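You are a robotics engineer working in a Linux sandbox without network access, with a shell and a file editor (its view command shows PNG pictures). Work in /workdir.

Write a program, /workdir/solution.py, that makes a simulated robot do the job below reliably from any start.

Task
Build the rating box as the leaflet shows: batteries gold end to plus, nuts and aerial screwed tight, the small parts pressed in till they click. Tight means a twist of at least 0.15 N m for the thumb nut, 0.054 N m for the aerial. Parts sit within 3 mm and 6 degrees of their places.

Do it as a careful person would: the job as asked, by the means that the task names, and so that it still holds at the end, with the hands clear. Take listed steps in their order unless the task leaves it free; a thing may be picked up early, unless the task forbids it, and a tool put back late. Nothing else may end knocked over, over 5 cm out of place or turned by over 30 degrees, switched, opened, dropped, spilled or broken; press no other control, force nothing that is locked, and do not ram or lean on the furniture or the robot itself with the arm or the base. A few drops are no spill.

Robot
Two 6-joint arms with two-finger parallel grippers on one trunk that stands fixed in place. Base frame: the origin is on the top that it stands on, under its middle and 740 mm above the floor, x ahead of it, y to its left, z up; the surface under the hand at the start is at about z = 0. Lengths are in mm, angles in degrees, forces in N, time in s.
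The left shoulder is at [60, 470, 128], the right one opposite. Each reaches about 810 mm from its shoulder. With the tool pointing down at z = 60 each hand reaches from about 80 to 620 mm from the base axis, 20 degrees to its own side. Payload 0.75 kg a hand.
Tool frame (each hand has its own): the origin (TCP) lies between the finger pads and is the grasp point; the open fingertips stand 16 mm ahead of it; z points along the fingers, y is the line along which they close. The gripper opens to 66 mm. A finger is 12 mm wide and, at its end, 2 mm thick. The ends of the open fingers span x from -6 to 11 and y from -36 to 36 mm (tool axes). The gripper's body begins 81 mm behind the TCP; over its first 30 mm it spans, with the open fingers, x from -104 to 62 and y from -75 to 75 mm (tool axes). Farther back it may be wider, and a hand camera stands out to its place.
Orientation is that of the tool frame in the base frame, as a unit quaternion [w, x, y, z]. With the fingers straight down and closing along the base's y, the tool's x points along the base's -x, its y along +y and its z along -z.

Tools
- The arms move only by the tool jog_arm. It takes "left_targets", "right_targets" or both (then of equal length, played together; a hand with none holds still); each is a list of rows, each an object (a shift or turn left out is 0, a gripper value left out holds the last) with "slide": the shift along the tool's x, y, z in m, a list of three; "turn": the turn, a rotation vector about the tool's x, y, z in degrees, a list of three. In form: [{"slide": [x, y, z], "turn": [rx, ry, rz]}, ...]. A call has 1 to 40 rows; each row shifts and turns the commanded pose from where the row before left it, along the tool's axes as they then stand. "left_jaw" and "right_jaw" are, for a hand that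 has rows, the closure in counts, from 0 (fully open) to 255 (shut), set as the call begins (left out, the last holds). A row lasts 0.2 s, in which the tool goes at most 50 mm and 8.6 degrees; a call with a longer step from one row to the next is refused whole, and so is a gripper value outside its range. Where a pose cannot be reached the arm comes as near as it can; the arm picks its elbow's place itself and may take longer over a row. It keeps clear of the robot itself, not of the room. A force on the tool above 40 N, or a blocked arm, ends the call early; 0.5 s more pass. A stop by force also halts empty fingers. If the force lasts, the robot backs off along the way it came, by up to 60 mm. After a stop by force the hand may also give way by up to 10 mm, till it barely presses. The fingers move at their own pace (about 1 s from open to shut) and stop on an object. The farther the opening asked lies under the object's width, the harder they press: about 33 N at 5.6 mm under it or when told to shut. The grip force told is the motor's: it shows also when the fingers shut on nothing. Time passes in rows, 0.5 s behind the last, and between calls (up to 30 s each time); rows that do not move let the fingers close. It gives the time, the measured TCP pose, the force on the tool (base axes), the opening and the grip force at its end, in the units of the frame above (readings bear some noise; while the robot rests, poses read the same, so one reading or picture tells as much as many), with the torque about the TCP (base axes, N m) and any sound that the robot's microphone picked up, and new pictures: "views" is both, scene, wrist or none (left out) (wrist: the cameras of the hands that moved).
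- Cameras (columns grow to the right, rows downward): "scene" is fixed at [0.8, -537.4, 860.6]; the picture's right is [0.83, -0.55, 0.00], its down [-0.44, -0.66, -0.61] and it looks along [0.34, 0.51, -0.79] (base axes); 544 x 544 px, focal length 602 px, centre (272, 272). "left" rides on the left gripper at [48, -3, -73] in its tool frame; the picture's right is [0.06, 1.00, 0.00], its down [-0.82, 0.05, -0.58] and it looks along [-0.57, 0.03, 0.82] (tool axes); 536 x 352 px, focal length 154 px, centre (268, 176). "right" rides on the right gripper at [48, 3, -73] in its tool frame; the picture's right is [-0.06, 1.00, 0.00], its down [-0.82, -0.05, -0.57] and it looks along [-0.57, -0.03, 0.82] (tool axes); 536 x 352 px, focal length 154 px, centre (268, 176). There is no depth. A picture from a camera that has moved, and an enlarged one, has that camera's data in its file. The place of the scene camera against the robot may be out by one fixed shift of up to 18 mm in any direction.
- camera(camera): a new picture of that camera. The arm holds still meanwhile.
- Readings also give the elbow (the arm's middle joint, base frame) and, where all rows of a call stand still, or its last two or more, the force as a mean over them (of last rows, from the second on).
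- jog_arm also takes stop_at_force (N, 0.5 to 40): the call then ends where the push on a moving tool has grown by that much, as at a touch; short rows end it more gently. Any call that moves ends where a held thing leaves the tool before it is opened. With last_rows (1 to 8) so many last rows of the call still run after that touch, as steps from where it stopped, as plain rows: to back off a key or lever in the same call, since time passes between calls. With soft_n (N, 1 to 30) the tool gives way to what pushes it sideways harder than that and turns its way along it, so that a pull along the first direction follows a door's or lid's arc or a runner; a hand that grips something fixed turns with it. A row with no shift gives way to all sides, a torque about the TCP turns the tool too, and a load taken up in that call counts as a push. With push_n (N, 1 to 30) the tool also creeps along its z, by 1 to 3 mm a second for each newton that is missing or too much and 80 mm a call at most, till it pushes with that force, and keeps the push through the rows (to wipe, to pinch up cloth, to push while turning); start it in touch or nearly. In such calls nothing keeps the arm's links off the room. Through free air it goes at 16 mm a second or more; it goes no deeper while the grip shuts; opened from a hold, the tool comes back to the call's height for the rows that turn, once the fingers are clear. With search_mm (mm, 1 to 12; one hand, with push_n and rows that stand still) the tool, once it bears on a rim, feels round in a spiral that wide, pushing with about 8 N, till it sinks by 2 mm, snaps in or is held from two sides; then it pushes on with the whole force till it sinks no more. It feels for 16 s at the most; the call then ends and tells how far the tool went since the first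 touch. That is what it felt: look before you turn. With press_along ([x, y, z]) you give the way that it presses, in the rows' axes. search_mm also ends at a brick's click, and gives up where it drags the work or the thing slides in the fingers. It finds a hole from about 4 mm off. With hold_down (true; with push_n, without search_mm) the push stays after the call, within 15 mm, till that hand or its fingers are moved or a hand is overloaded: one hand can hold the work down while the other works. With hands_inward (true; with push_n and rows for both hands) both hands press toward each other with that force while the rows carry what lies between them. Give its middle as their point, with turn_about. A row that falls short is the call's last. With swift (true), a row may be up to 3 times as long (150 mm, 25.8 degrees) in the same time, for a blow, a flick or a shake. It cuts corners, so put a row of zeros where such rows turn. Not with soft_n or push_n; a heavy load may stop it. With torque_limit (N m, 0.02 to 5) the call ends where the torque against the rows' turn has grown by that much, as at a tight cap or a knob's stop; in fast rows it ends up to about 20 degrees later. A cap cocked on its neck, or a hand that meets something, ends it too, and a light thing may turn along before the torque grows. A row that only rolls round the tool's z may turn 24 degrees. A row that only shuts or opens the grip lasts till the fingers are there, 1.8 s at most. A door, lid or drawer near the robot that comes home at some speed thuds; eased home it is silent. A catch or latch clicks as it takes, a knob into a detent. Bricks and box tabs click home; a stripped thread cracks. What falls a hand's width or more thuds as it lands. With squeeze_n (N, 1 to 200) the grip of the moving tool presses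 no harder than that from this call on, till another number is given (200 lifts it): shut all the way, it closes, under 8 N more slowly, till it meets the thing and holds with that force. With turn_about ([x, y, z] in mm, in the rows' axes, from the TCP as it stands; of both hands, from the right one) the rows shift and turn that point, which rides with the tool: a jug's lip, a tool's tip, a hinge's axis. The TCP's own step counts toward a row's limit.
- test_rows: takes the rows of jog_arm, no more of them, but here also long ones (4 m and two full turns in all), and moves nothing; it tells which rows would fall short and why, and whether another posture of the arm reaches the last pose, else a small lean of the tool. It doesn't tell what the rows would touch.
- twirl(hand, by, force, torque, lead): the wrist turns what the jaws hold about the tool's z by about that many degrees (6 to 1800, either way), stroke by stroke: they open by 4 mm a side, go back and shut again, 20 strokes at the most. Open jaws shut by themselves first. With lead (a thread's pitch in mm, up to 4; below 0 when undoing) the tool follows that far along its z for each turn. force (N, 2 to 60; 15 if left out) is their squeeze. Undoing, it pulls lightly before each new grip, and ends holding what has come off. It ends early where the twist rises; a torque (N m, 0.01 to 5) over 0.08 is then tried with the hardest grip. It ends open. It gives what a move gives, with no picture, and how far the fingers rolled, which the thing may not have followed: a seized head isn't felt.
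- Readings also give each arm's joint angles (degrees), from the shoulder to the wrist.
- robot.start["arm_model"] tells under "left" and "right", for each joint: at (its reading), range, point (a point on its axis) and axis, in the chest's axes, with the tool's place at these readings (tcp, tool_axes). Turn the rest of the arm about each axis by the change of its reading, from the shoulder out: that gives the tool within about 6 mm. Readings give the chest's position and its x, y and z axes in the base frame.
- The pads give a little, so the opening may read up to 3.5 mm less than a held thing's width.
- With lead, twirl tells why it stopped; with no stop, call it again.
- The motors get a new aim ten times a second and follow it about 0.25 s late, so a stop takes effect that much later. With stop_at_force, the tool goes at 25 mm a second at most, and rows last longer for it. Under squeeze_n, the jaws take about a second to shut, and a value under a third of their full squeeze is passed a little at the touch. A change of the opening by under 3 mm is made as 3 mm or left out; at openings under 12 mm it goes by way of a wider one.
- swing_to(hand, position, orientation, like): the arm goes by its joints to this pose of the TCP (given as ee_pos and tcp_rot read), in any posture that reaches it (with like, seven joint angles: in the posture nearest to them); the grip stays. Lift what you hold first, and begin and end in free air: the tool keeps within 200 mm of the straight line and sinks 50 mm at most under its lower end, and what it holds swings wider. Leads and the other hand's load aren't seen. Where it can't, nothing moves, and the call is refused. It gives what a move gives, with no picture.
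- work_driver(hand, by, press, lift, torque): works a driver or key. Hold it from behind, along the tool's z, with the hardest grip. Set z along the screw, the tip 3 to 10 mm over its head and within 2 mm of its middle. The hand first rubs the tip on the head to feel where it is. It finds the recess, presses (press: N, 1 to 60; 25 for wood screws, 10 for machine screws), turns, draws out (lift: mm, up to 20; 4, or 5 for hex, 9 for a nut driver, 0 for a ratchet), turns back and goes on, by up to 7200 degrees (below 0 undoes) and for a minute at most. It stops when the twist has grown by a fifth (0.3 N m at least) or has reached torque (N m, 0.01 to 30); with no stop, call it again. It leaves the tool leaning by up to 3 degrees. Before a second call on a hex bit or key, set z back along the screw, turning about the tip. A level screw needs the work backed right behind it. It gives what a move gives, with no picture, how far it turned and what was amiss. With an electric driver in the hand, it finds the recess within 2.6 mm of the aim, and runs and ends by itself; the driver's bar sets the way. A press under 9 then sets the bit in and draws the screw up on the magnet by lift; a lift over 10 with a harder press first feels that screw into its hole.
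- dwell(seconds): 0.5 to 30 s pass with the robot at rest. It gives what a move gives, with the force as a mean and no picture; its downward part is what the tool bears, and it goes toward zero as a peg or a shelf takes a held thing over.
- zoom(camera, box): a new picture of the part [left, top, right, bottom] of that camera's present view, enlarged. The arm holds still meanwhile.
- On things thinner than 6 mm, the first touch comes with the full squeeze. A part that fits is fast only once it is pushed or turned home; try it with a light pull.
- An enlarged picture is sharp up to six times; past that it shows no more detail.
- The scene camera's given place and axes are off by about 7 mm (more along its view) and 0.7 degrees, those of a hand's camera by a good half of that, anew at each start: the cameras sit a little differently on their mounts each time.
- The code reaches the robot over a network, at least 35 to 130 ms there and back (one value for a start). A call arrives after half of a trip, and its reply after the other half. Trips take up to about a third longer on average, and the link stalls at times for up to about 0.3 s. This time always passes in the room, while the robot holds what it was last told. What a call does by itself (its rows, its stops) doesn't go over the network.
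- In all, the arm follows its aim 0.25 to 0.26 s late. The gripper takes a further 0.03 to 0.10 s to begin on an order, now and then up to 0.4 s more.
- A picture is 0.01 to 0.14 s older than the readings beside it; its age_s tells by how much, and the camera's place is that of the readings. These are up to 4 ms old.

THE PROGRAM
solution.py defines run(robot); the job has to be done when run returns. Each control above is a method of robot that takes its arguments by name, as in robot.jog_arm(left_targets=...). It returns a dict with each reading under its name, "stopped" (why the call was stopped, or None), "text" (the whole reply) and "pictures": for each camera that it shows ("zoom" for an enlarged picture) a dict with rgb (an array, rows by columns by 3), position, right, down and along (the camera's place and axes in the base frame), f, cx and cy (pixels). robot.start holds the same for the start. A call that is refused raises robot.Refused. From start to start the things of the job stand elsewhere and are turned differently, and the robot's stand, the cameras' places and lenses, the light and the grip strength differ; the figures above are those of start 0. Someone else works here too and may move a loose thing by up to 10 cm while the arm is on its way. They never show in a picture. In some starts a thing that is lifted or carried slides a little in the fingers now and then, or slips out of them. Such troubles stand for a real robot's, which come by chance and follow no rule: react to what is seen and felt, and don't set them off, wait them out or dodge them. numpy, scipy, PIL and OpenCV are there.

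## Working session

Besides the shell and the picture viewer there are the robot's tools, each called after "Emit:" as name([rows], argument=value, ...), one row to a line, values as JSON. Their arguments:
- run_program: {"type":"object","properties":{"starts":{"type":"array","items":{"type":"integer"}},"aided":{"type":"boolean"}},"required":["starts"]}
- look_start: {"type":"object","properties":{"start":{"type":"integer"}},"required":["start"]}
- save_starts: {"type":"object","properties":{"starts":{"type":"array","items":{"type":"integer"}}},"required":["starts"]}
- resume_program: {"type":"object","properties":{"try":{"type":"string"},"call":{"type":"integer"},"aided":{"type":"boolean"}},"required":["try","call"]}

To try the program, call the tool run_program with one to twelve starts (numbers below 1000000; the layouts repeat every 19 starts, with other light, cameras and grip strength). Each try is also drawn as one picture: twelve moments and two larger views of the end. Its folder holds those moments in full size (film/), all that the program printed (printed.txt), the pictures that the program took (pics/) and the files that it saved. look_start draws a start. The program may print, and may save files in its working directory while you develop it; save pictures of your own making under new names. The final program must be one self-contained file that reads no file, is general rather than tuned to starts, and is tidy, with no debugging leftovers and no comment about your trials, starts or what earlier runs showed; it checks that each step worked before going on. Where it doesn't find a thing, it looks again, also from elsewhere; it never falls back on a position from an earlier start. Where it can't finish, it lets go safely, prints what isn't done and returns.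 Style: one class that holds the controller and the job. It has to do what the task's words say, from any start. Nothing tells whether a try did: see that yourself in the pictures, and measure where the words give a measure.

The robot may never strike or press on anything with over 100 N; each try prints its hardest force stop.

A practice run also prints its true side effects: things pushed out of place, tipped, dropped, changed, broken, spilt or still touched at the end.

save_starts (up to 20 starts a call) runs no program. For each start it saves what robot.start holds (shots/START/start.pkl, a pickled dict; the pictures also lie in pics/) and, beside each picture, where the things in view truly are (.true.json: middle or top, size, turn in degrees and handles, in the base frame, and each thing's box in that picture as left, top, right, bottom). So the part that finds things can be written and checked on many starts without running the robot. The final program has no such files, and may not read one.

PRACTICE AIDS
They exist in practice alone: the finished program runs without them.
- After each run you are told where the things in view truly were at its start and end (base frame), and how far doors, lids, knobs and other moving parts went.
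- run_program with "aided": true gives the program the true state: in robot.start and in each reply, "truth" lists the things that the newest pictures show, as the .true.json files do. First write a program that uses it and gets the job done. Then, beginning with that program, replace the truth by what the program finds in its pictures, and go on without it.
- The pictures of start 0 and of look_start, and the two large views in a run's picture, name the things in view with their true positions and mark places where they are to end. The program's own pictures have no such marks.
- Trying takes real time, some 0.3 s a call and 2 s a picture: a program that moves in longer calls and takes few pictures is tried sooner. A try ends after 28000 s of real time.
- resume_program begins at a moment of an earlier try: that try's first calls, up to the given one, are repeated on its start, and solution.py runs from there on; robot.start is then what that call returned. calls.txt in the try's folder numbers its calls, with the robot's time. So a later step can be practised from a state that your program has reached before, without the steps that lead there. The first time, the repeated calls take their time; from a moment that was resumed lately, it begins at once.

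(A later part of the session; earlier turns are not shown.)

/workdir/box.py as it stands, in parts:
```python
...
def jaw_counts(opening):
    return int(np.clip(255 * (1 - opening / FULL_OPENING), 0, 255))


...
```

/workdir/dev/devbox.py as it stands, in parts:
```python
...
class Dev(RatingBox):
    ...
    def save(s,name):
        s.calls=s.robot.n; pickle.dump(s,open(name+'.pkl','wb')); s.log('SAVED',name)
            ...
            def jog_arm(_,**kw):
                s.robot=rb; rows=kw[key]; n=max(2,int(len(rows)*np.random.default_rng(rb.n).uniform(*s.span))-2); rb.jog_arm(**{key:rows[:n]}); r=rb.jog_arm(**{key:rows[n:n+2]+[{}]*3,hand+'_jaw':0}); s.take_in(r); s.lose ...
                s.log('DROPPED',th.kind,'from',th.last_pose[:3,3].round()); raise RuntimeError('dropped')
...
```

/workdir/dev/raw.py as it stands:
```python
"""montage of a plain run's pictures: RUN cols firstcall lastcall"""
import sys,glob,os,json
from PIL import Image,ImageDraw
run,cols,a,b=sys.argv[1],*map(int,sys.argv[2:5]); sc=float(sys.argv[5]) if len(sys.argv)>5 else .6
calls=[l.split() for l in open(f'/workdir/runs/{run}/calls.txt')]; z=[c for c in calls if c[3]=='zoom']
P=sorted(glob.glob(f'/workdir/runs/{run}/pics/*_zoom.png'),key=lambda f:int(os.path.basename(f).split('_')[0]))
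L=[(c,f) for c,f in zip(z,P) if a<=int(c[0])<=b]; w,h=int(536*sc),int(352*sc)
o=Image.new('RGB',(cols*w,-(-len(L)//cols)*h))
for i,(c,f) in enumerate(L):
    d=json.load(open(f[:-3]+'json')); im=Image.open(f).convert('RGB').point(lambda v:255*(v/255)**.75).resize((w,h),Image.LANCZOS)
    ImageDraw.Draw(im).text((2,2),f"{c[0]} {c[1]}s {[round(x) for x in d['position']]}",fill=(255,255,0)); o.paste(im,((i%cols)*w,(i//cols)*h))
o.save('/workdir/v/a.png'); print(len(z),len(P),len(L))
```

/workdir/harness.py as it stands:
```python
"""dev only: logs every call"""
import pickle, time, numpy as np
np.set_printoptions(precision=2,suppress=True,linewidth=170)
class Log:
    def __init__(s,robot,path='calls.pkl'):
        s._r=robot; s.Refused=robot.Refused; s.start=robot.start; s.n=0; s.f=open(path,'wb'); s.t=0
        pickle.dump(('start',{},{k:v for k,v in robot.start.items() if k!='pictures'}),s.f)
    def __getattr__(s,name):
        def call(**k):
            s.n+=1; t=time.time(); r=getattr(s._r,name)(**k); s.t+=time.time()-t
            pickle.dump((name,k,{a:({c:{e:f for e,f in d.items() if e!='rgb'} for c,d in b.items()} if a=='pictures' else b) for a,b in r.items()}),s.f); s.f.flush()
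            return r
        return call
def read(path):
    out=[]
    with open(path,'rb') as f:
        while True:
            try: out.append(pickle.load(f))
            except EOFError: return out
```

Emit:
run_program(starts=[101,102,103,104,105,106,107,108,109,110,111,112])

```text
start 101: the program ran to its end; ended at 1783 s after 762 calls; force stops 0; side effects: none; picture: runs/072_start101/film.png
truly, at the start (base frame, mm): rating box chassis middle [211.0, 63.0, 33.0], turned 96.0 degrees; circuit board middle [34.0, 296.0, 22.0], turned -67.0 degrees; rating box hood middle [331.0, 32.0, 28.0], turned -93.0 degrees; battery middle [242.0, 342.0, 15.0], turned -107.0 degrees; battery middle [290.0, 327.0, 15.0], turned -107.0 degrees; radio module middle [113.0, 66.0, 8.0], turned -152.0 degrees; buzzer middle [360.0, 285.0, 8.0], turned 86.0 degrees; thumb nut middle [77.0, -72.0, 9.0], turned 113.0 degrees; thumb nut middle [84.0, -5.0, 9.0], turned -18.0 degrees; red push button middle [213.0, -243.0, 12.0], turned 68.0 degrees; orange push button middle [301.0, -370.0, 12.0], turned 64.0 degrees; yellow push button middle [290.0, -171.0, 12.0], turned -10.0 degrees; green push button middle [135.0, -305.0, 12.0], turned 79.0 degrees; blue push button middle [78.0, -289.0, 12.0], turned -47.0 degrees; volume knob middle [261.0, -294.0, 9.0], turned 140.0 degrees; lamp lens middle [372.0, -216.0, 10.0], turned -147.0 degrees
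truly, at the end (base frame, mm): rating box chassis middle [211.0, 63.0, 33.0], turned 96.0 degrees; rating box hood middle [211.0, 62.0, 37.0], turned 96.0 degrees; battery middle [215.0, 19.0, 21.0], turned 96.0 degrees; battery middle [222.0, -45.0, 21.0], turned 97.0 degrees; buzzer middle [201.0, 151.0, 31.0], turned 91.0 degrees; thumb nut middle [227.0, -89.0, 62.0], turned 78.0 degrees; thumb nut middle [195.0, 214.0, 62.0], turned 151.0 degrees; red push button middle [214.0, -12.0, 54.0], turned 86.0 degrees; orange push button middle [211.0, 23.0, 54.0], turned 120.0 degrees; yellow push button middle [207.0, 58.0, 54.0], turned 38.0 degrees; green push button middle [203.0, 93.0, 54.0], turned -37.0 degrees; blue push button middle [200.0, 128.0, 54.0], turned 153.0 degrees; volume knob middle [218.0, -50.0, 62.0], turned 158.0 degrees; lamp lens middle [197.0, 159.0, 58.0], turned -119.0 degrees; aerial middle [194.0, 183.0, 90.0], turned -3.0 degrees; cell cradle middle [265.0, 335.0, 5.0], turned -107.0 degrees
The rating box is built.

start 102: the program ran to its end; ended at 1786 s after 788 calls; force stops 0; side effects: none; picture: runs/072_start102/film.png
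truly, at the start (base frame, mm): rating box chassis middle [346.0, 82.0, 33.0], turned -96.0 degrees; circuit board middle [307.0, 442.0, 22.0], turned -93.0 degrees; rating box hood middle [479.0, 155.0, 28.0], turned 92.0 degrees; battery middle [369.0, 382.0, 15.0], turned -87.0 degrees; battery middle [419.0, 384.0, 15.0], turned -87.0 degrees; buzzer middle [418.0, 486.0, 8.0], turned 154.0 degrees; thumb nut middle [428.0, -171.0, 9.0], turned -111.0 degrees; red push button middle [295.0, -329.0, 12.0], turned 81.0 degrees; orange push button middle [488.0, -170.0, 12.0], turned 125.0 degrees; yellow push button middle [475.0, -80.0, 12.0], turned -115.0 degrees; green push button middle [332.0, -214.0, 12.0], turned -81.0 degrees; blue push button middle [239.0, 139.0, 12.0], turned -123.0 degrees; volume knob middle [242.0, -224.0, 9.0], turned -116.0 degrees; lamp lens middle [230.0, -8.0, 10.0], turned 21.0 degrees; aerial middle [145.0, -102.0, 42.0], turned -169.0 degrees; module holder middle [255.0, 250.0, 6.0], turned -90.0 degrees
truly, at the end (base frame, mm): rating box chassis middle [344.0, 82.0, 33.0], turned -95.0 degrees; circuit board middle [337.0, 23.0, 24.0], turned -95.0 degrees; rating box hood middle [344.0, 83.0, 37.0], turned -95.0 degrees; battery middle [354.0, 190.0, 21.0], turned -96.0 degrees; buzzer middle [335.0, -5.0, 31.0], turned 86.0 degrees; thumb nut middle [358.0, 234.0, 62.0], turned -121.0 degrees; thumb nut middle [329.0, -69.0, 62.0], turned 95.0 degrees; red push button middle [355.0, 156.0, 54.0], turned 118.0 degrees; orange push button middle [351.0, 121.0, 54.0], turned -114.0 degrees; yellow push button middle [348.0, 86.0, 54.0], turned -97.0 degrees; green push button middle [345.0, 51.0, 54.0], turned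 -54.0 degrees; blue push button middle [342.0, 17.0, 54.0], turned -160.0 degrees; volume knob middle [358.0, 195.0, 62.0], turned -75.0 degrees; lamp lens middle [339.0, -15.0, 58.0], turned 77.0 degrees; aerial middle [337.0, -39.0, 90.0], turned 164.0 degrees; board rest middle [307.0, 442.0, 9.0], turned -93.0 degrees
nut: the nut slipped out of the fingers
orange: the orange slipped out of the fingers
The rating box is built.

start 103: the program ran to its end; ended at 1678 s after 749 calls; force stops 0; side effects: none; picture: runs/072_start103/film.png
truly, at the start (base frame, mm): rating box chassis middle [327.0, -10.0, 33.0], turned -89.0 degrees; circuit board middle [170.0, 259.0, 22.0], turned -69.0 degrees; rating box hood middle [447.0, -172.0, 28.0], turned -77.0 degrees; battery middle [356.0, 240.0, 15.0], turned -89.0 degrees; battery middle [406.0, 241.0, 15.0], turned -89.0 degrees; radio module middle [175.0, -135.0, 8.0], turned -90.0 degrees; buzzer middle [283.0, 233.0, 8.0], turned 122.0 degrees; thumb nut middle [146.0, 53.0, 9.0], turned -60.0 degrees; thumb nut middle [477.0, 122.0, 9.0], turned -56.0 degrees; red push button middle [129.0, -174.0, 12.0], turned 89.0 degrees; orange push button middle [274.0, -366.0, 12.0], turned 65.0 degrees; yellow push button middle [92.0, -341.0, 12.0], turned 15.0 degrees; green push button middle [44.0, -280.0, 12.0], turned 150.0 degrees; blue push button middle [202.0, -49.0, 12.0], turned -36.0 degrees; volume knob middle [428.0, 115.0, 9.0], turned 54.0 degrees; lamp lens middle [86.0, -140.0, 10.0], turned 64.0 degrees
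truly, at the end (base frame, mm): rating box chassis middle [325.0, -11.0, 33.0], turned -89.0 degrees; rating box hood middle [325.0, -12.0, 37.0], turned -89.0 degrees; battery middle [324.0, 97.0, 21.0], turned -90.0 degrees; battery middle [325.0, 33.0, 21.0], turned -89.0 degrees; buzzer middle [326.0, -99.0, 31.0], turned 47.0 degrees; thumb nut middle [327.0, -163.0, 62.0], turned -124.0 degrees; thumb nut middle [323.0, 141.0, 62.0], turned 13.0 degrees; red push button middle [328.0, 62.0, 54.0], turned 25.0 degrees; orange push button middle [328.0, 27.0, 54.0], turned 20.0 degrees; yellow push button middle [328.0, -8.0, 54.0], turned -139.0 degrees; green push button middle [329.0, -43.0, 54.0], turned -1.0 degrees; blue push button middle [329.0, -78.0, 54.0], turned -25.0 degrees; volume knob middle [327.0, 101.0, 62.0], turned 9.0 degrees; lamp lens middle [330.0, -110.0, 58.0], turned -173.0 degrees; aerial middle [330.0, -134.0, 90.0], turned 57.0 degrees; aerial holder middle [249.0, -274.0, 6.0], turned -112.0 degrees
nut: the nut would not go in
The rating box is built.

start 104: the program ran to its end; ended at 1687 s after 746 calls; force stops 0; side effects: none; picture: runs/072_start104/film.png
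truly, at the start (base frame, mm): rating box chassis middle [315.0, -30.0, 33.0], turned -90.0 degrees; circuit board middle [248.0, 297.0, 22.0], turned -91.0 degrees; rating box hood middle [422.0, 10.0, 28.0], turned -81.0 degrees; battery middle [318.0, 273.0, 15.0], turned -107.0 degrees; battery middle [365.0, 259.0, 15.0], turned -107.0 degrees; radio module middle [452.0, 258.0, 8.0], turned -52.0 degrees; buzzer middle [157.0, -20.0, 8.0], turned 96.0 degrees; thumb nut middle [287.0, -236.0, 9.0], turned 155.0 degrees; thumb nut middle [242.0, -33.0, 9.0], turned 56.0 degrees; red push button middle [144.0, -131.0, 12.0], turned 128.0 degrees; orange push button middle [436.0, -229.0, 12.0], turned -8.0 degrees; yellow push button middle [294.0, -285.0, 12.0], turned 68.0 degrees; green push button middle [99.0, -254.0, 12.0], turned -55.0 degrees; blue push button middle [470.0, -367.0, 12.0], turned -57.0 degrees; volume knob middle [356.0, -443.0, 9.0], turned 169.0 degrees; lamp lens middle [218.0, -84.0, 10.0], turned -2.0 degrees
truly, at the end (base frame, mm): rating box chassis middle [316.0, -30.0, 33.0], turned -90.0 degrees; circuit board middle [317.0, -91.0, 24.0], turned -90.0 degrees; rating box hood middle [316.0, -30.0, 37.0], turned -90.0 degrees; battery middle [315.0, 14.0, 21.0], turned -89.0 degrees; battery middle [315.0, 78.0, 21.0], turned -89.0 degrees; radio module middle [316.0, -67.0, 31.0], turned -91.0 degrees; thumb nut middle [317.0, -182.0, 62.0], turned -9.0 degrees; thumb nut middle [314.0, 122.0, 62.0], turned -55.0 degrees; red push button middle [320.0, 44.0, 54.0], turned 114.0 degrees; orange push button middle [320.0, 9.0, 54.0], turned 38.0 degrees; yellow push button middle [320.0, -26.0, 54.0], turned 111.0 degrees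; green push button middle [320.0, -61.0, 54.0], turned -71.0 degrees; blue push button middle [321.0, -96.0, 54.0], turned 3.0 degrees; volume knob middle [319.0, 83.0, 62.0], turned -70.0 degrees; lamp lens middle [321.0, -128.0, 58.0], turned 154.0 degrees; aerial middle [321.0, -152.0, 90.0], turned 28.0 degrees
lens: the right hand missed the lens
The rating box is built.

start 105: the program ran to its end; ended at 1578 s after 694 calls; force stops 0; side effects: none; picture: runs/072_start105/film.png
truly, at the start (base frame, mm): rating box chassis middle [360.0, -35.0, 33.0], turned -95.0 degrees; circuit board middle [228.0, 239.0, 22.0], turned -108.0 degrees; rating box hood middle [511.0, -85.0, 28.0], turned -89.0 degrees; battery middle [389.0, 202.0, 15.0], turned -59.0 degrees; battery middle [432.0, 228.0, 15.0], turned -59.0 degrees; radio module middle [525.0, 114.0, 8.0], turned -43.0 degrees; buzzer middle [235.0, -88.0, 8.0], turned 102.0 degrees; thumb nut middle [191.0, -180.0, 9.0], turned 117.0 degrees; thumb nut middle [263.0, -149.0, 9.0], turned -154.0 degrees; red push button middle [122.0, -274.0, 12.0], turned -114.0 degrees; orange push button middle [321.0, -445.0, 12.0], turned -177.0 degrees; yellow push button middle [498.0, -367.0, 12.0], turned 129.0 degrees; green push button middle [275.0, -391.0, 12.0], turned 45.0 degrees; blue push button middle [555.0, -402.0, 12.0], turned -106.0 degrees; volume knob middle [253.0, -340.0, 9.0], turned -153.0 degrees; lamp lens middle [381.0, -384.0, 10.0], turned -159.0 degrees
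truly, at the end (base frame, mm): rating box chassis middle [356.0, -37.0, 33.0], turned -95.0 degrees; rating box hood middle [356.0, -38.0, 37.0], turned -95.0 degrees; battery middle [366.0, 70.0, 22.0], turned -96.0 degrees; battery middle [360.0, 7.0, 21.0], turned -95.0 degrees; radio module middle [352.0, -74.0, 31.0], turned -96.0 degrees; thumb nut middle [342.0, -189.0, 62.0], turned 22.0 degrees; thumb nut middle [370.0, 114.0, 62.0], turned 137.0 degrees; red push button middle [367.0, 36.0, 54.0], turned -29.0 degrees; orange push button middle [364.0, 1.0, 54.0], turned 172.0 degrees; yellow push button middle [360.0, -34.0, 54.0], turned 176.0 degrees; green push button middle [357.0, -69.0, 54.0], turned 134.0 degrees; blue push button middle [354.0, -104.0, 54.0], turned -52.0 degrees; volume knob middle [370.0, 74.0, 62.0], turned 145.0 degrees; lamp lens middle [351.0, -136.0, 58.0], turned 152.0 degrees; aerial middle [349.0, -160.0, 90.0], turned 78.0 degrees; board rest middle [228.0, 239.0, 9.0], turned -108.0 degrees
The rating box is built.

start 106: the program ran to its end; ended at 1861 s after 809 calls; force stops 0; side effects: none; picture: runs/072_start106/film.png
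truly, at the start (base frame, mm): rating box chassis middle [311.0, -77.0, 33.0], turned -92.0 degrees; circuit board middle [135.0, 97.0, 22.0], turned -105.0 degrees; rating box hood middle [440.0, -80.0, 28.0], turned -90.0 degrees; battery middle [350.0, 158.0, 15.0], turned -100.0 degrees; battery middle [399.0, 149.0, 15.0], turned -100.0 degrees; radio module middle [196.0, -64.0, 8.0], turned -127.0 degrees; buzzer middle [192.0, 256.0, 8.0], turned 149.0 degrees; thumb nut middle [385.0, 39.0, 9.0], turned -64.0 degrees; thumb nut middle [311.0, -388.0, 9.0], turned 63.0 degrees; red push button middle [346.0, -316.0, 12.0], turned -64.0 degrees; orange push button middle [571.0, -345.0, 12.0], turned -116.0 degrees; yellow push button middle [424.0, -387.0, 12.0], turned -123.0 degrees; green push button middle [269.0, -498.0, 12.0], turned 176.0 degrees; blue push button middle [212.0, -184.0, 12.0], turned 95.0 degrees; volume knob middle [217.0, -446.0, 9.0], turned -30.0 degrees; lamp lens middle [119.0, -230.0, 10.0], turned 79.0 degrees
truly, at the end (base frame, mm): rating box chassis middle [309.0, -78.0, 33.0], turned -92.0 degrees; rating box hood middle [309.0, -78.0, 37.0], turned -92.0 degrees; battery middle [313.0, 30.0, 21.0], turned -92.0 degrees; battery middle [311.0, -34.0, 21.0], turned -92.0 degrees; radio module middle [308.0, -113.0, 32.0], turned -91.0 degrees; buzzer middle [306.0, -165.0, 31.0], turned -137.0 degrees; thumb nut middle [314.0, 74.0, 62.0], turned 85.0 degrees; thumb nut middle [304.0, -230.0, 62.0], turned -22.0 degrees; red push button middle [316.0, -4.0, 54.0], turned 16.0 degrees; orange push button middle [315.0, -39.0, 54.0], turned -41.0 degrees; yellow push button middle [313.0, -74.0, 54.0], turned -64.0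 degrees; green push button middle [312.0, -109.0, 54.0], turned -137.0 degrees; blue push button middle [311.0, -144.0, 54.0], turned 112.0 degrees; volume knob middle [317.0, 35.0, 62.0], turned -76.0 degrees; lamp lens middle [310.0, -176.0, 58.0], turned 26.0 degrees; aerial middle [309.0, -200.0, 90.0], turned 102.0 degrees
green: the green slipped out of the fingers
The rating box is built.

start 107: the program ran to its end; ended at 1594 s after 737 calls; force stops 0; side effects: none; picture: runs/072_start107/film.png
truly, at the start (base frame, mm): rating box chassis middle [354.0, 19.0, 33.0], turned -94.0 degrees; circuit board middle [182.0, 265.0, 22.0], turned -107.0 degrees; rating box hood middle [459.0, 56.0, 28.0], turned -89.0 degrees; battery middle [372.0, 340.0, 15.0], turned -104.0 degrees; battery middle [421.0, 328.0, 15.0], turned -104.0 degrees; radio module middle [323.0, 267.0, 8.0], turned 176.0 degrees; buzzer middle [208.0, 403.0, 8.0], turned -110.0 degrees; thumb nut middle [170.0, 57.0, 9.0], turned 75.0 degrees; thumb nut middle [243.0, 43.0, 9.0], turned -140.0 degrees; red push button middle [197.0, -128.0, 12.0], turned -40.0 degrees; orange push button middle [534.0, -307.0, 12.0], turned -98.0 degrees; yellow push button middle [452.0, -302.0, 12.0], turned -165.0 degrees; green push button middle [428.0, -200.0, 12.0], turned 46.0 degrees; blue push button middle [310.0, -309.0, 12.0], turned -169.0 degrees; volume knob middle [237.0, -338.0, 9.0], turned 46.0 degrees; lamp lens middle [246.0, -2.0, 10.0], turned 5.0 degrees
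truly, at the end (base frame, mm): rating box chassis middle [354.0, 18.0, 33.0], turned -95.0 degrees; circuit board middle [348.0, -41.0, 24.0], turned -95.0 degrees; rating box hood middle [354.0, 18.0, 37.0], turned -95.0 degrees; battery middle [357.0, 62.0, 21.0], turned -95.0 degrees; battery middle [363.0, 126.0, 21.0], turned -95.0 degrees; radio module middle [350.0, -17.0, 31.0], turned 85.0 degrees; buzzer middle [346.0, -69.0, 31.0], turned 5.0 degrees; thumb nut middle [341.0, -133.0, 62.0], turned 11.0 degrees; thumb nut middle [366.0, 170.0, 62.0], turned 130.0 degrees; red push button middle [364.0, 91.0, 54.0], turned -46.0 degrees; orange push button middle [361.0, 56.0, 54.0], turned -50.0 degrees; yellow push button middle [358.0, 21.0, 54.0], turned -122.0 degrees; green push button middle [355.0, -13.0, 54.0], turned 71.0 degrees; blue push button middle [353.0, -48.0, 54.0], turned -117.0 degrees; volume knob middle [367.0, 130.0, 62.0], turned 2.0 degrees; lamp lens middle [350.0, -80.0, 58.0], turned 112.0 degrees
knob: the fingers missed the knob
The rating box is built.

start 108: the program ran to its end; ended at 1673 s after 713 calls; force stops 0; side effects: none; picture: runs/072_start108/film.png
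truly, at the start (base frame, mm): rating box chassis middle [273.0, 67.0, 33.0], turned -91.0 degrees; circuit board middle [192.0, 282.0, 22.0], turned -94.0 degrees; rating box hood middle [414.0, -116.0, 28.0], turned 98.0 degrees; battery middle [364.0, 313.0, 15.0], turned -84.0 degrees; battery middle [414.0, 317.0, 15.0], turned -84.0 degrees; radio module middle [132.0, -113.0, 8.0], turned 94.0 degrees; buzzer middle [199.0, -122.0, 8.0], turned 164.0 degrees; thumb nut middle [171.0, 46.0, 9.0], turned 106.0 degrees; thumb nut middle [99.0, -180.0, 9.0], turned -36.0 degrees; red push button middle [191.0, -16.0, 12.0], turned -104.0 degrees; orange push button middle [289.0, -273.0, 12.0], turned -14.0 degrees; yellow push button middle [299.0, -215.0, 12.0], turned 173.0 degrees; green push button middle [427.0, 94.0, 12.0], turned 147.0 degrees; blue push button middle [216.0, -298.0, 12.0], turned 29.0 degrees; volume knob middle [203.0, 150.0, 9.0], turned -162.0 degrees; lamp lens middle [351.0, -50.0, 10.0], turned 2.0 degrees
truly, at the end (base frame, mm): rating box chassis middle [273.0, 66.0, 33.0], turned -92.0 degrees; circuit board middle [270.0, 7.0, 24.0], turned -92.0 degrees; rating box hood middle [272.0, 66.0, 37.0], turned -92.0 degrees; battery middle [275.0, 174.0, 21.0], turned -92.0 degrees; battery middle [274.0, 110.0, 21.0], turned -91.0 degrees; buzzer middle [270.0, -21.0, 31.0], turned 159.0 degrees; thumb nut middle [277.0, 218.0, 62.0], turned 11.0 degrees; thumb nut middle [268.0, -86.0, 62.0], turned 145.0 degrees; red push button middle [278.0, 139.0, 54.0], turned -163.0 degrees; orange push button middle [277.0, 104.0, 54.0], turned -50.0 degrees; yellow push button middle [276.0, 69.0, 54.0], turned -161.0 degrees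; green push button middle [275.0, 34.0, 54.0], turned 157.0 degrees; blue push button middle [274.0, -1.0, 54.0], turned 54.0 degrees; volume knob middle [279.0, 178.0, 62.0], turned -24.0 degrees; lamp lens middle [273.0, -33.0, 58.0], turned 172.0 degrees; aerial middle [273.0, -57.0, 90.0], turned 92.0 degrees
radio: the radio is not where it was
The rating box is built.

start 109: the program ran to its end; ended at 2151 s after 900 calls; force stops 0; side effects: none; picture: runs/072_start109/film.png
truly, at the start (base frame, mm): rating box chassis middle [362.0, 137.0, 33.0], turned -88.0 degrees; circuit board middle [207.0, 428.0, 22.0], turned -95.0 degrees; rating box hood middle [485.0, 165.0, 28.0], turned 89.0 degrees; battery middle [426.0, 419.0, 15.0], turned -119.0 degrees; battery middle [470.0, 395.0, 15.0], turned -119.0 degrees; radio module middle [191.0, 107.0, 8.0], turned 126.0 degrees; buzzer middle [109.0, 41.0, 8.0], turned -12.0 degrees; thumb nut middle [85.0, 182.0, 9.0], turned -146.0 degrees; thumb nut middle [250.0, 17.0, 9.0], turned -140.0 degrees; red push button middle [208.0, -289.0, 12.0], turned -73.0 degrees; orange push button middle [384.0, -112.0, 12.0], turned 6.0 degrees; yellow push button middle [538.0, -166.0, 12.0], turned -146.0 degrees; green push button middle [466.0, -160.0, 12.0], turned -98.0 degrees; blue push button middle [326.0, -80.0, 12.0], turned 165.0 degrees; volume knob middle [105.0, -61.0, 9.0], turned 140.0 degrees; lamp lens middle [273.0, -51.0, 10.0], turned 105.0 degrees
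truly, at the end (base frame, mm): rating box chassis middle [339.0, 126.0, 33.0], turned -83.0 degrees; rating box hood middle [338.0, 125.0, 38.0], turned -83.0 degrees; battery middle [326.0, 233.0, 21.0], turned -84.0 degrees; battery middle [334.0, 170.0, 21.0], turned -84.0 degrees; thumb nut middle [321.0, 277.0, 62.0], turned -38.0 degrees; thumb nut middle [356.0, -25.0, 62.0], turned -70.0 degrees; orange push button middle [338.0, 165.0, 54.0], turned -19.0 degrees; yellow push button middle [342.0, 130.0, 54.0], turned -149.0 degrees; green push button middle [346.0, 95.0, 54.0], turned -18.0 degrees; blue push button middle [350.0, 60.0, 54.0], turned 164.0 degrees; lamp lens middle [353.0, 28.0, 58.0], turned 141.0 degrees; aerial middle [356.0, 5.0, 91.0], turned 115.0 degrees; board rest middle [207.0, 428.0, 9.0], turned -95.0 degrees; module holder middle [255.0, 250.0, 6.0], turned -90.0 degrees; cell cradle middle [445.0, 408.0, 5.0], turned -119.0 degrees; aerial holder middle [258.0, -152.0, 6.0], turned -88.0 degrees
aerial: the aerial did not stay in its place
The rating box is built.

start 110: the program ran to its end; ended at 1648 s after 720 calls; force stops 0; side effects: none; picture: runs/072_start110/film.png
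truly, at the start (base frame, mm): rating box chassis middle [340.0, -32.0, 33.0], turned 92.0 degrees; circuit board middle [247.0, 323.0, 22.0], turned -69.0 degrees; rating box hood middle [440.0, 70.0, 28.0], turned -90.0 degrees; battery middle [326.0, 287.0, 15.0], turned -95.0 degrees; battery middle [375.0, 283.0, 15.0], turned -95.0 degrees; radio module middle [474.0, 340.0, 8.0], turned 121.0 degrees; buzzer middle [497.0, 38.0, 8.0], turned -8.0 degrees; thumb nut middle [90.0, -51.0, 9.0], turned 145.0 degrees; thumb nut middle [139.0, 268.0, 9.0], turned -11.0 degrees; red push button middle [504.0, -170.0, 12.0], turned -60.0 degrees; orange push button middle [259.0, -126.0, 12.0], turned -83.0 degrees; yellow push button middle [149.0, -157.0, 12.0], turned 68.0 degrees; green push button middle [394.0, -284.0, 12.0], turned -178.0 degrees; blue push button middle [206.0, 15.0, 12.0], turned 53.0 degrees; volume knob middle [153.0, -300.0, 9.0], turned -134.0 degrees; lamp lens middle [217.0, 113.0, 10.0], turned 177.0 degrees
truly, at the end (base frame, mm): rating box chassis middle [338.0, -35.0, 33.0], turned 92.0 degrees; circuit board middle [335.0, 26.0, 24.0], turned 92.0 degrees; rating box hood middle [338.0, -34.0, 37.0], turned 92.0 degrees; battery middle [339.0, -78.0, 22.0], turned 92.0 degrees; battery middle [341.0, -142.0, 22.0], turned 91.0 degrees; buzzer middle [335.0, 54.0, 31.0], turned -66.0 degrees; thumb nut middle [343.0, -186.0, 62.0], turned -180.0 degrees; thumb nut middle [333.0, 117.0, 62.0], turned -48.0 degrees; red push button middle [336.0, -108.0, 54.0], turned 1.0 degrees; orange push button middle [335.0, -73.0, 54.0], turned -10.0 degrees; yellow push button middle [334.0, -38.0, 54.0], turned 69.0 degrees; green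 push button middle [333.0, -3.0, 54.0], turned -131.0 degrees; blue push button middle [332.0, 32.0, 54.0], turned 63.0 degrees; volume knob middle [338.0, -147.0, 62.0], turned -137.0 degrees; lamp lens middle [331.0, 64.0, 58.0], turned -108.0 degrees; aerial middle [330.0, 88.0, 90.0], turned 179.0 degrees
The rating box is built.

start 111: the program ran to its end; ended at 2302 s after 953 calls; force stops 0; side effects: none; picture: runs/072_start111/film.png
truly, at the start (base frame, mm): rating box chassis middle [265.0, 20.0, 33.0], turned -90.0 degrees; circuit board middle [167.0, 269.0, 22.0], turned -61.0 degrees; rating box hood middle [379.0, -244.0, 28.0], turned 91.0 degrees; battery middle [399.0, 282.0, 15.0], turned -68.0 degrees; battery middle [446.0, 300.0, 15.0], turned -68.0 degrees; radio module middle [362.0, -20.0, 8.0], turned -154.0 degrees; buzzer middle [274.0, 296.0, 8.0], turned -129.0 degrees; thumb nut middle [194.0, 27.0, 9.0], turned 48.0 degrees; thumb nut middle [185.0, -101.0, 9.0], turned -171.0 degrees; red push button middle [111.0, -239.0, 12.0], turned 150.0 degrees; orange push button middle [273.0, -309.0, 12.0], turned -16.0 degrees; yellow push button middle [166.0, -260.0, 12.0], turned -116.0 degrees; green push button middle [304.0, -244.0, 12.0], turned 48.0 degrees; blue push button middle [205.0, -190.0, 12.0], turned -49.0 degrees; volume knob middle [427.0, 84.0, 9.0], turned 142.0 degrees; lamp lens middle [146.0, -9.0, 10.0], turned -58.0 degrees
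truly, at the end (base frame, mm): rating box chassis middle [263.0, 18.0, 33.0], turned -90.0 degrees; rating box hood middle [263.0, 17.0, 37.0], turned -90.0 degrees; battery middle [263.0, 62.0, 22.0], turned -91.0 degrees; battery middle [263.0, 126.0, 21.0], turned -91.0 degrees; radio module middle [262.0, -18.0, 31.0], turned -90.0 degrees; buzzer middle [262.0, -70.0, 31.0], turned 139.0 degrees; thumb nut middle [263.0, 170.0, 62.0], turned 129.0 degrees; thumb nut middle [263.0, -134.0, 62.0], turned -136.0 degrees; red push button middle [267.0, 91.0, 54.0], turned 52.0 degrees; orange push button middle [267.0, 56.0, 54.0], turned 66.0 degrees; yellow push button middle [267.0, 21.0, 54.0], turned -146.0 degrees; green push button middle [267.0, -14.0, 54.0], turned 78.0 degrees; blue push button middle [267.0, -49.0, 54.0], turned -48.0 degrees; volume knob middle [267.0, 130.0, 62.0], turned -128.0 degrees; lamp lens middle [267.0, -81.0, 58.0], turned 164.0 degrees; aerial middle [266.0, -105.0, 90.0], turned 80.0 degrees
battery: the battery slipped out of the fingers
yellow: the yellow is not where it was
yellow: the yellow slipped out of the fingers
yellow: the fingers missed the yellow
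The rating box is built.

start 112: the program ran to its end; ended at 1973 s after 804 calls; force stops 0; side effects: none; picture: runs/072_start112/film.png
truly, at the start (base frame, mm): rating box chassis middle [359.0, 139.0, 33.0], turned -101.0 degrees; circuit board middle [275.0, 411.0, 22.0], turned -77.0 degrees; rating box hood middle [480.0, 79.0, 28.0], turned -90.0 degrees; battery middle [391.0, 404.0, 15.0], turned -83.0 degrees; battery middle [440.0, 410.0, 15.0], turned -83.0 degrees; radio module middle [201.0, 344.0, 8.0], turned -122.0 degrees; buzzer middle [296.0, 509.0, 8.0], turned 62.0 degrees; thumb nut middle [202.0, -117.0, 9.0], turned 92.0 degrees; thumb nut middle [338.0, 378.0, 9.0], turned -90.0 degrees; red push button middle [188.0, -328.0, 12.0], turned -113.0 degrees; orange push button middle [561.0, -127.0, 12.0], turned -121.0 degrees; yellow push button middle [247.0, -236.0, 12.0], turned 115.0 degrees; green push button middle [395.0, -293.0, 12.0], turned 128.0 degrees; blue push button middle [180.0, -47.0, 12.0], turned 79.0 degrees; volume knob middle [271.0, -162.0, 9.0], turned 141.0 degrees; lamp lens middle [247.0, 86.0, 10.0], turned -68.0 degrees
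truly, at the end (base frame, mm): rating box chassis middle [359.0, 139.0, 33.0], turned -101.0 degrees; circuit board middle [347.0, 81.0, 24.0], turned -101.0 degrees; rating box hood middle [359.0, 139.0, 37.0], turned -101.0 degrees; battery middle [380.0, 245.0, 21.0], turned -102.0 degrees; battery middle [368.0, 182.0, 21.0], turned -102.0 degrees; buzzer middle [341.0, 53.0, 31.0], turned 165.0 degrees; thumb nut middle [329.0, -10.0, 62.0], turned -56.0 degrees; thumb nut middle [389.0, 288.0, 62.0], turned -179.0 degrees; red push button middle [378.0, 211.0, 54.0], turned -155.0 degrees; orange push button middle [371.0, 177.0, 54.0], turned -104.0 degrees; yellow push button middle [364.0, 142.0, 54.0], turned -170.0 degrees; green push button middle [357.0, 108.0, 54.0], turned -107.0 degrees; blue push button middle [350.0, 74.0, 54.0], turned 65.0 degrees; lamp lens middle [344.0, 42.0, 58.0], turned 132.0 degrees; aerial middle [339.0, 19.0, 90.0], turned -55.0 degrees; board rest middle [275.0, 410.0, 9.0], turned -77.0 degrees
buzzer: the buzzer is not where it was
The rating box is built.
```

```bash
cd /workdir; python - <<'E'
import glob,os
from PIL import Image
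o=Image.new('RGB',(1608,352*2))
for i,r in enumerate(('072_start107','072_start109','072_start112')):
    P=sorted(glob.glob(f'runs/{r}/pics/*_zoom.png'),key=lambda f:int(os.path.basename(f).split('_')[0]))
    o.paste(Image.open(P[-1]).convert('RGB').resize((536,352)),(i*536,0))
    f=Image.open(f'runs/{r}/film.png'); o.paste(f.crop((120,630,520,982)),(i*536,352))
o.save('v/b.png')
E
grep -n zoom runs/072_start109/calls.txt | tail -42 | awk '{printf "%s:%s ",$1,$2}'; python dev/raw.py 072_start109 6 790 900 0.5
```

```text
661:661:1526.8 674:674:1565.2 675:675:1565.4 678:678:1573.2 684:684:1585.7 687:687:1593.5 697:697:1624.1 699:699:1627.8 701:701:1631.7 704:704:1638.7 710:710:1649.6 713:713:1659.8 715:715:1663.3 725:725:1686.9 736:736:1715.5 738:738:1719.2 744:744:1733.3 747:747:1740.7 750:750:1747.2 759:759:1769.2 760:760:1769.9 763:763:1772.8 765:765:1775.8 768:768:1783.0 771:771:1793.9 774:774:1799.8 777:777:1806.0 779:779:1811.1 781:781:1814.4 783:783:1832.1 786:786:1839.5 797:797:1872.5 806:806:1903.8 809:809:1911.3 820:820:1935.2 830:830:1961.3 832:832:1964.5 839:839:1981.4 842:842:1989.7 849:849:2010.9 879:879:2110.9 898:898:2142.8 168 168 11
```

View /workdir/v/b.png

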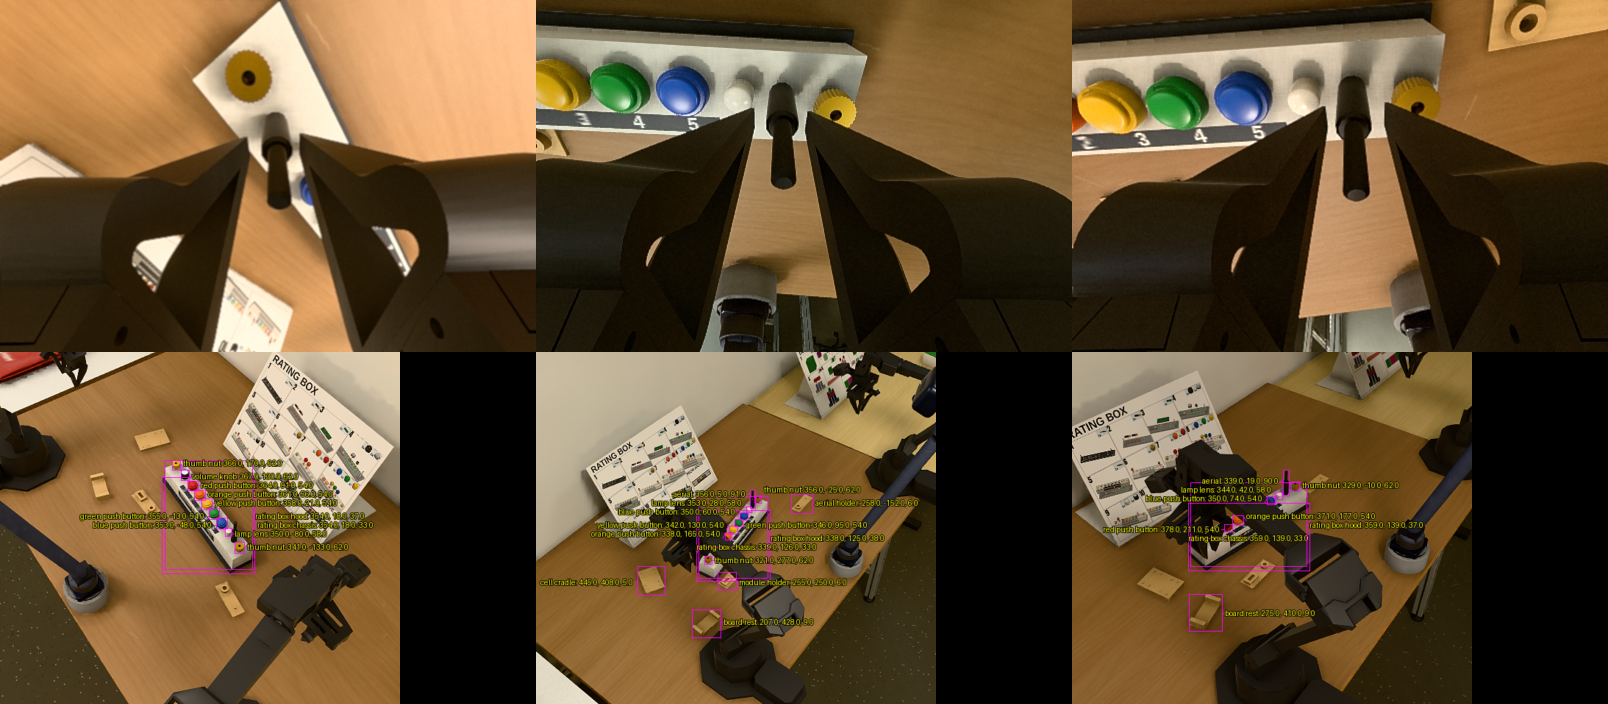

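View /workdir/v/a.png

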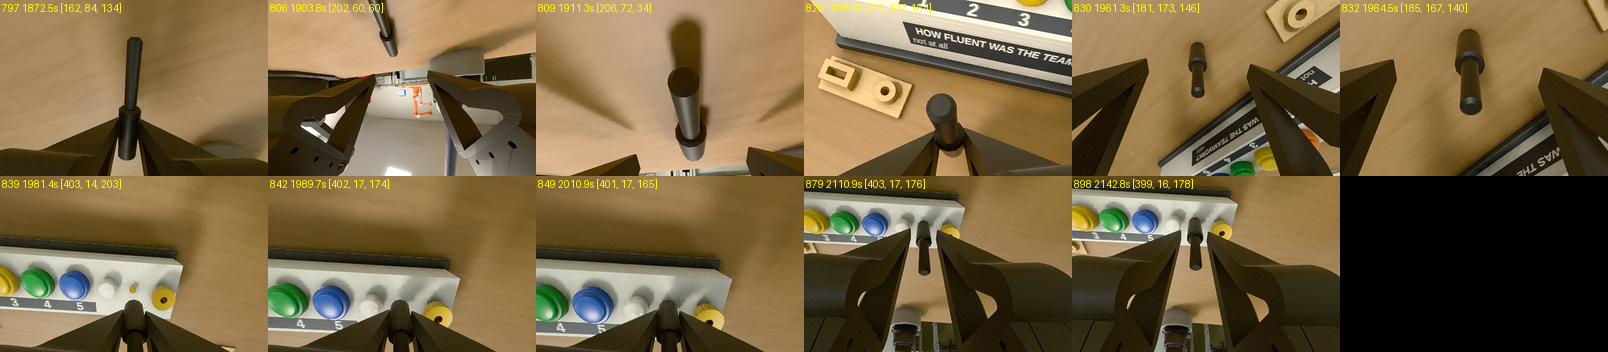

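```bash
cd /workdir; python dev/raw.py 072_start109 5 695 790 0.6; sed -n 713,760p runs/072_start109/calls.txt | awk '{printf "%s:%s:%s ",$1,$2,substr($4,1,1)}'; grep -n "STEP 15" -A60 runs/070_start90/log.txt | grep -v " settle " | cut -c1-170 | head -50
```

```text
168 168 25
713:1659.8:z 714:1663.2:j 715:1663.3:z 716:1667.0:j 717:1670.2:j 718:1673.4:j 719:1676.5:j 720:1679.7:j 721:1681.7:j 722:1683.1:j 723:1684.9:j 724:1686.8:j 725:1686.9:z 726:1690.5:j 727:1694.3:j 728:1698.1:j 729:1700.7:j 730:1702.0:j 731:1703.2:j 732:1705.0:j 733:1706.6:j 734:1710.8:j 735:1715.5:j 736:1715.5:z 737:1719.2:j 738:1719.2:z 739:1723.2:j 740:1725.2:j 741:1726.7:j 742:1728.6:j 743:1733.2:j 744:1733.3:z 745:1737.5:j 746:1740.7:j 747:1740.7:z 748:1744.3:j 749:1747.1:j 750:1747.2:z 751:1749.0:j 752:1754.3:j 753:1755.5:j 754:1757.8:j 755:1764.0:j 756:1766.0:j 757:1768.0:j 758:1769.2:j 759:1769.2:z 760:1769.9:z 603:748 STEP 15 aerial
604-748 PLAN aerial right cost 7.0 final False from [ 256. -172.    4.] to [180. -10.   0.] pitch 0 3s
605-751  pic153 aerial True score 0.87 share 0.81 moved [-0.4  0.8 -1.3 -0.5  0.3  4.2]
607-753  pic154 aerial True score 0.85 share 0.77 moved [-0.  -0.2  0.8 -0.1 -0.1  7.9]
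609-760 CLASP aerial True open 13.6 pad [ 1.3  0.  11.6]
610-761 SETDOWN aerial [180. -10.   0.]
611-763  pic155 aerial True score 0.94 share 0.65 moved [-0.  -0.1 -0.4  0.1  0.1  0. ]
612-763  pic155 aerial True score 0.93 share 0.66 moved [-0.1 -0.3  0.7 -0.4  0.3  0. ]
614-765 PUSH 4   F [0.4 0.9 4.2] open 13.6 click
615-768 LETGO z -1.6 rose [-0.1 -2.3 34.4]
616-769 PLAN aerial left cost 2.1 final True from [180.  -8.   0.] to [362.  20.  52.] pitch 0 0s
617-772  pic156 aerial True score 0.93 share 0.76 moved [-1.  -7.5 -1.2  1.5  0.6  2.5]
619-775  pic157 aerial True score 0.92 share 0.74 moved [-0.   0.4  0.3 -0.2 -0.  -0.1]
621-780 CLASP aerial True open 13.6 pad [ 1.5 -0.  10.6]
622-783  pic158 aerial True score 0.87 share 0.62 moved [ 0.   0.2 -0.  -0.1 -0.3  0. ]
623-783  pic158 aerial True score 0.86 share 0.63 moved [ 0.1  0.3 -0.2  0.2 -0.4  0. ]
624-783  pic158 hood True score 0.93 share 0.92 moved [ 0.9  0.2  0.3  0.1 -0.3  0.1]
626-786  pic159 aerial True score 0.84 share 0.63 moved [-0.   0.  -0.1 -0.1  0.   0. ]
627-786  pic159 aerial True score 0.85 share 0.63 moved [-0.   0.  -0.2 -0.1  0.   0. ]
628-786  pic159 hood True score 0.97 share 0.87 moved [-0.1 -0.8 -0.3 -0.2 -0.   0. ]
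630-794 HOVER off [-0.3  0.4 12.4] lean 0.2 pad [ 1.2  0.2 10.7] q [ 55.  41.  52.   3.  85. 119.] truetilt [1, 0]
631-795 PUSH 5  off [-1.5  0.8  1.4] lean 0.3 F [-1.3  0.7  2.2] open 13.6 
632-796  pic160 aerial True score 0.81 share 0.64 moved [-0.3 -0.2 -0.3 -0.3  0.6 -0. ]
633-796  pic160 aerial True score 0.79 share 0.64 moved [-0.4 -0.3 -0.1 -1.   1.1 -0.1]
634-796  pic160 hood True score 0.96 share 0.89 moved [-0.1  0.2 -0.3 -0.1 -0.   0. ]
635-796 GAUGE [-1.   0.6  1.4] lean 0 pic 160 true [(93.0, 0)]
636-822 REPLY stopped in row 7 (left hand): the torque grew by the amount asked; the commanded pose is now the measured one None 
637-824 RUNDOWN 1115 [ 0.07 -0.03  0.    0.    0.03 -0.03  0.05 -0.04  0.03 -0.04  0.06 -0.06  0.06  0.    0.    0.02 -0.11  0.04] from z 88.6 drift [-3.1 -1.4 -4.1]
638-826  pic161 hood True score 0.96 share 0.93 moved [-1.6  0.7  0.1 -0.   0.  -0.7]
639-826  pic161 aerial True score 0.83 share 0.71 moved [ 0.3  0.7 -0.5 -0.2  0.4  0.1]
640-826 INSPECT off [-0.1  0.1  0. ] lean 0.3 pic 161 true [(91.0, 0)]
642-839 TIGHTEN 0.13 [-0.01  0.   -0.01  0.02  0.03  0.16  0.13  0.13] from z 86.7 drift [ 0.5  0.7 -0.8]
643-841  pic162 hood True score 0.95 share 0.92 moved [-0.1 -0.3  0.1  0.  -0.  -0.1]
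644-841  pic162 aerial True score 0.81 share 0.72 moved [ 0.4  0.3 -0.3 -0.1  0.4  0.1]
645-841 INSPECT off [-0.   0.2 -0.1] lean 0.4 pic 162 true [(91.0, 0)]
646-843 TRUE chassis [358.0, 138.0] -88.0 | aerial [121.   4.  91.] yaw 52 tilt 0
647-843 SAVED done15
648-844 END 16 fitted, setbacks 2 pics 162 wall 2216 robot 2047 cpu 139
649-845 FINAL chassis [358.0, 138.0] -88.0 | aerial [121.   4.  91.] yaw 52 tilt 0 | lens [97.  4. 58.] yaw -135 tilt 0 | knob [-113.    3.   62.] yaw -99 tilt 0 | blue [
```

View /workdir/v/a.png

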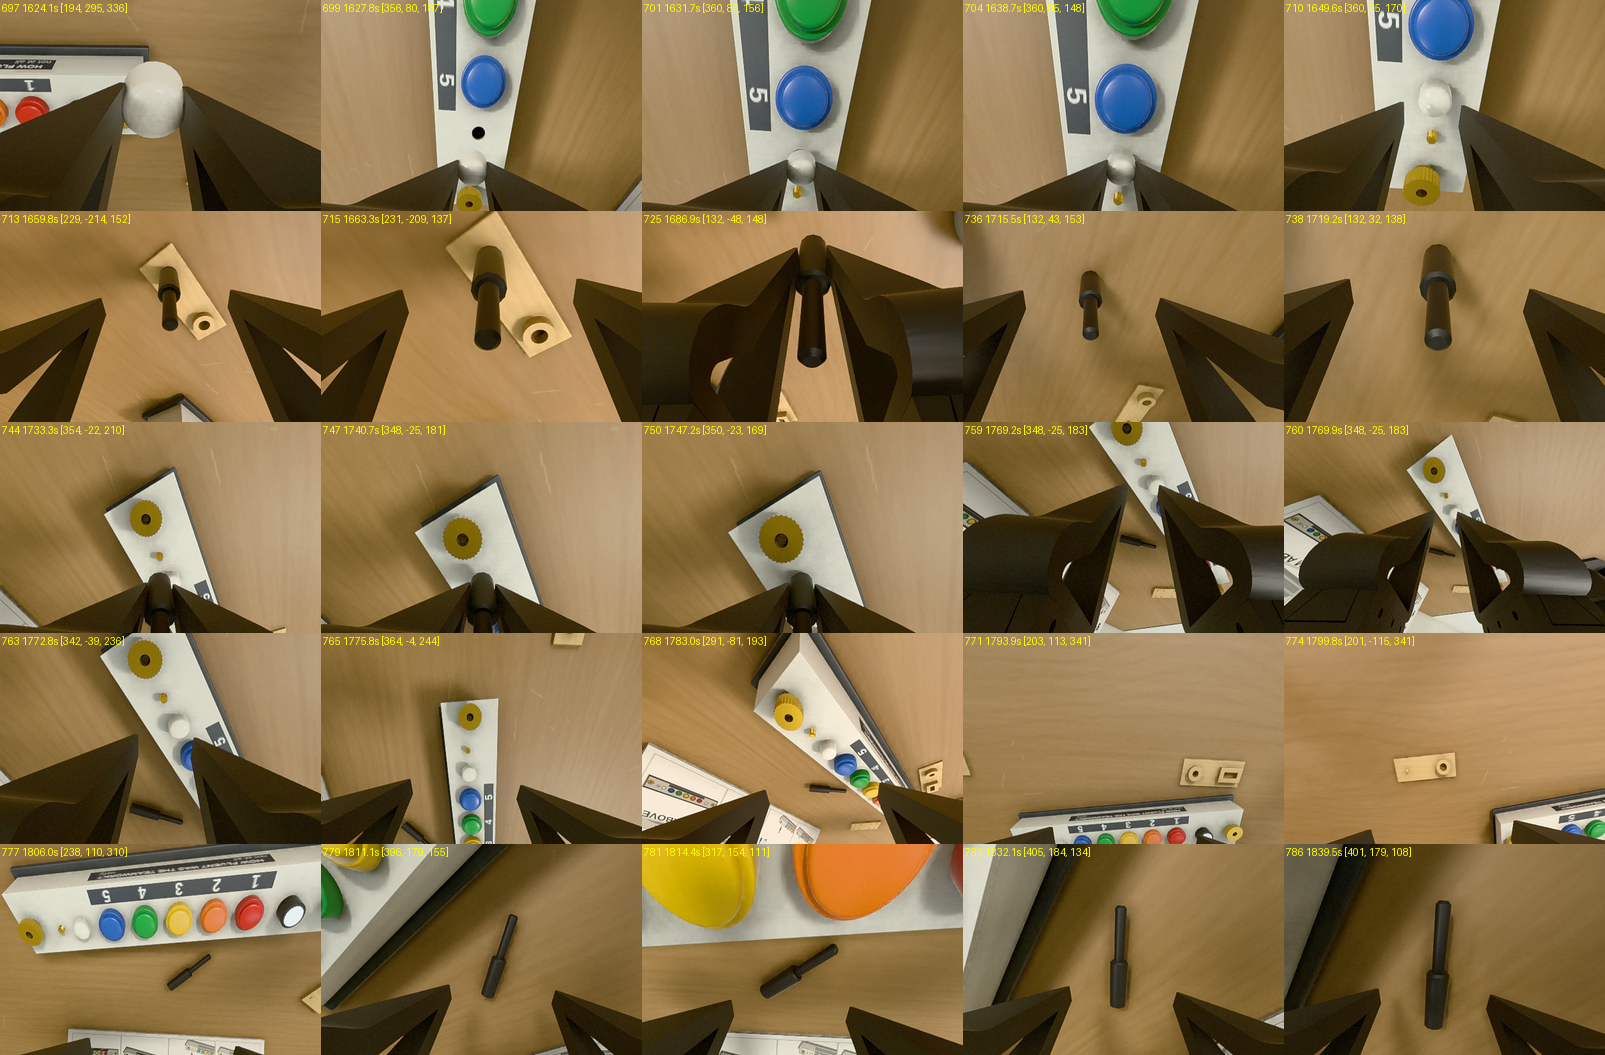

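```bash
cd /workdir; cat > solution.py <<'E'
import sys; sys.path[:0]=['/workdir/dev']
from devbox import *
def show(tag,r):
    print(tag,{k:r[k] for k in r if k.startswith('left_') and 'elbow' not in k},r.get('stopped'),r.get('heard'))
    print('   ',[(t['name'],t['centre'],t['tilt'],t['yaw']) for t in r.get('truth',[]) if t['name'] in('aerial','rating box chassis')])
def run(robot):
    show('start',robot.start)
    r=robot.zoom(camera='left',box=[134,60,402,236]); print([(t['name'],t['centre'],t['tilt'],t['yaw']) for t in r.get('truth',[]) if t['name'] in('aerial','rating box chassis')])
    show('open',robot.jog_arm(left_targets=[{}]*2,left_jaw=jaw_counts(23),views='wrist'))
    for i in range(4): show('back',robot.jog_arm(left_targets=[{'turn':[0,0,-22]}]*2,views='wrist'))
E
```

```text
(no output)
```

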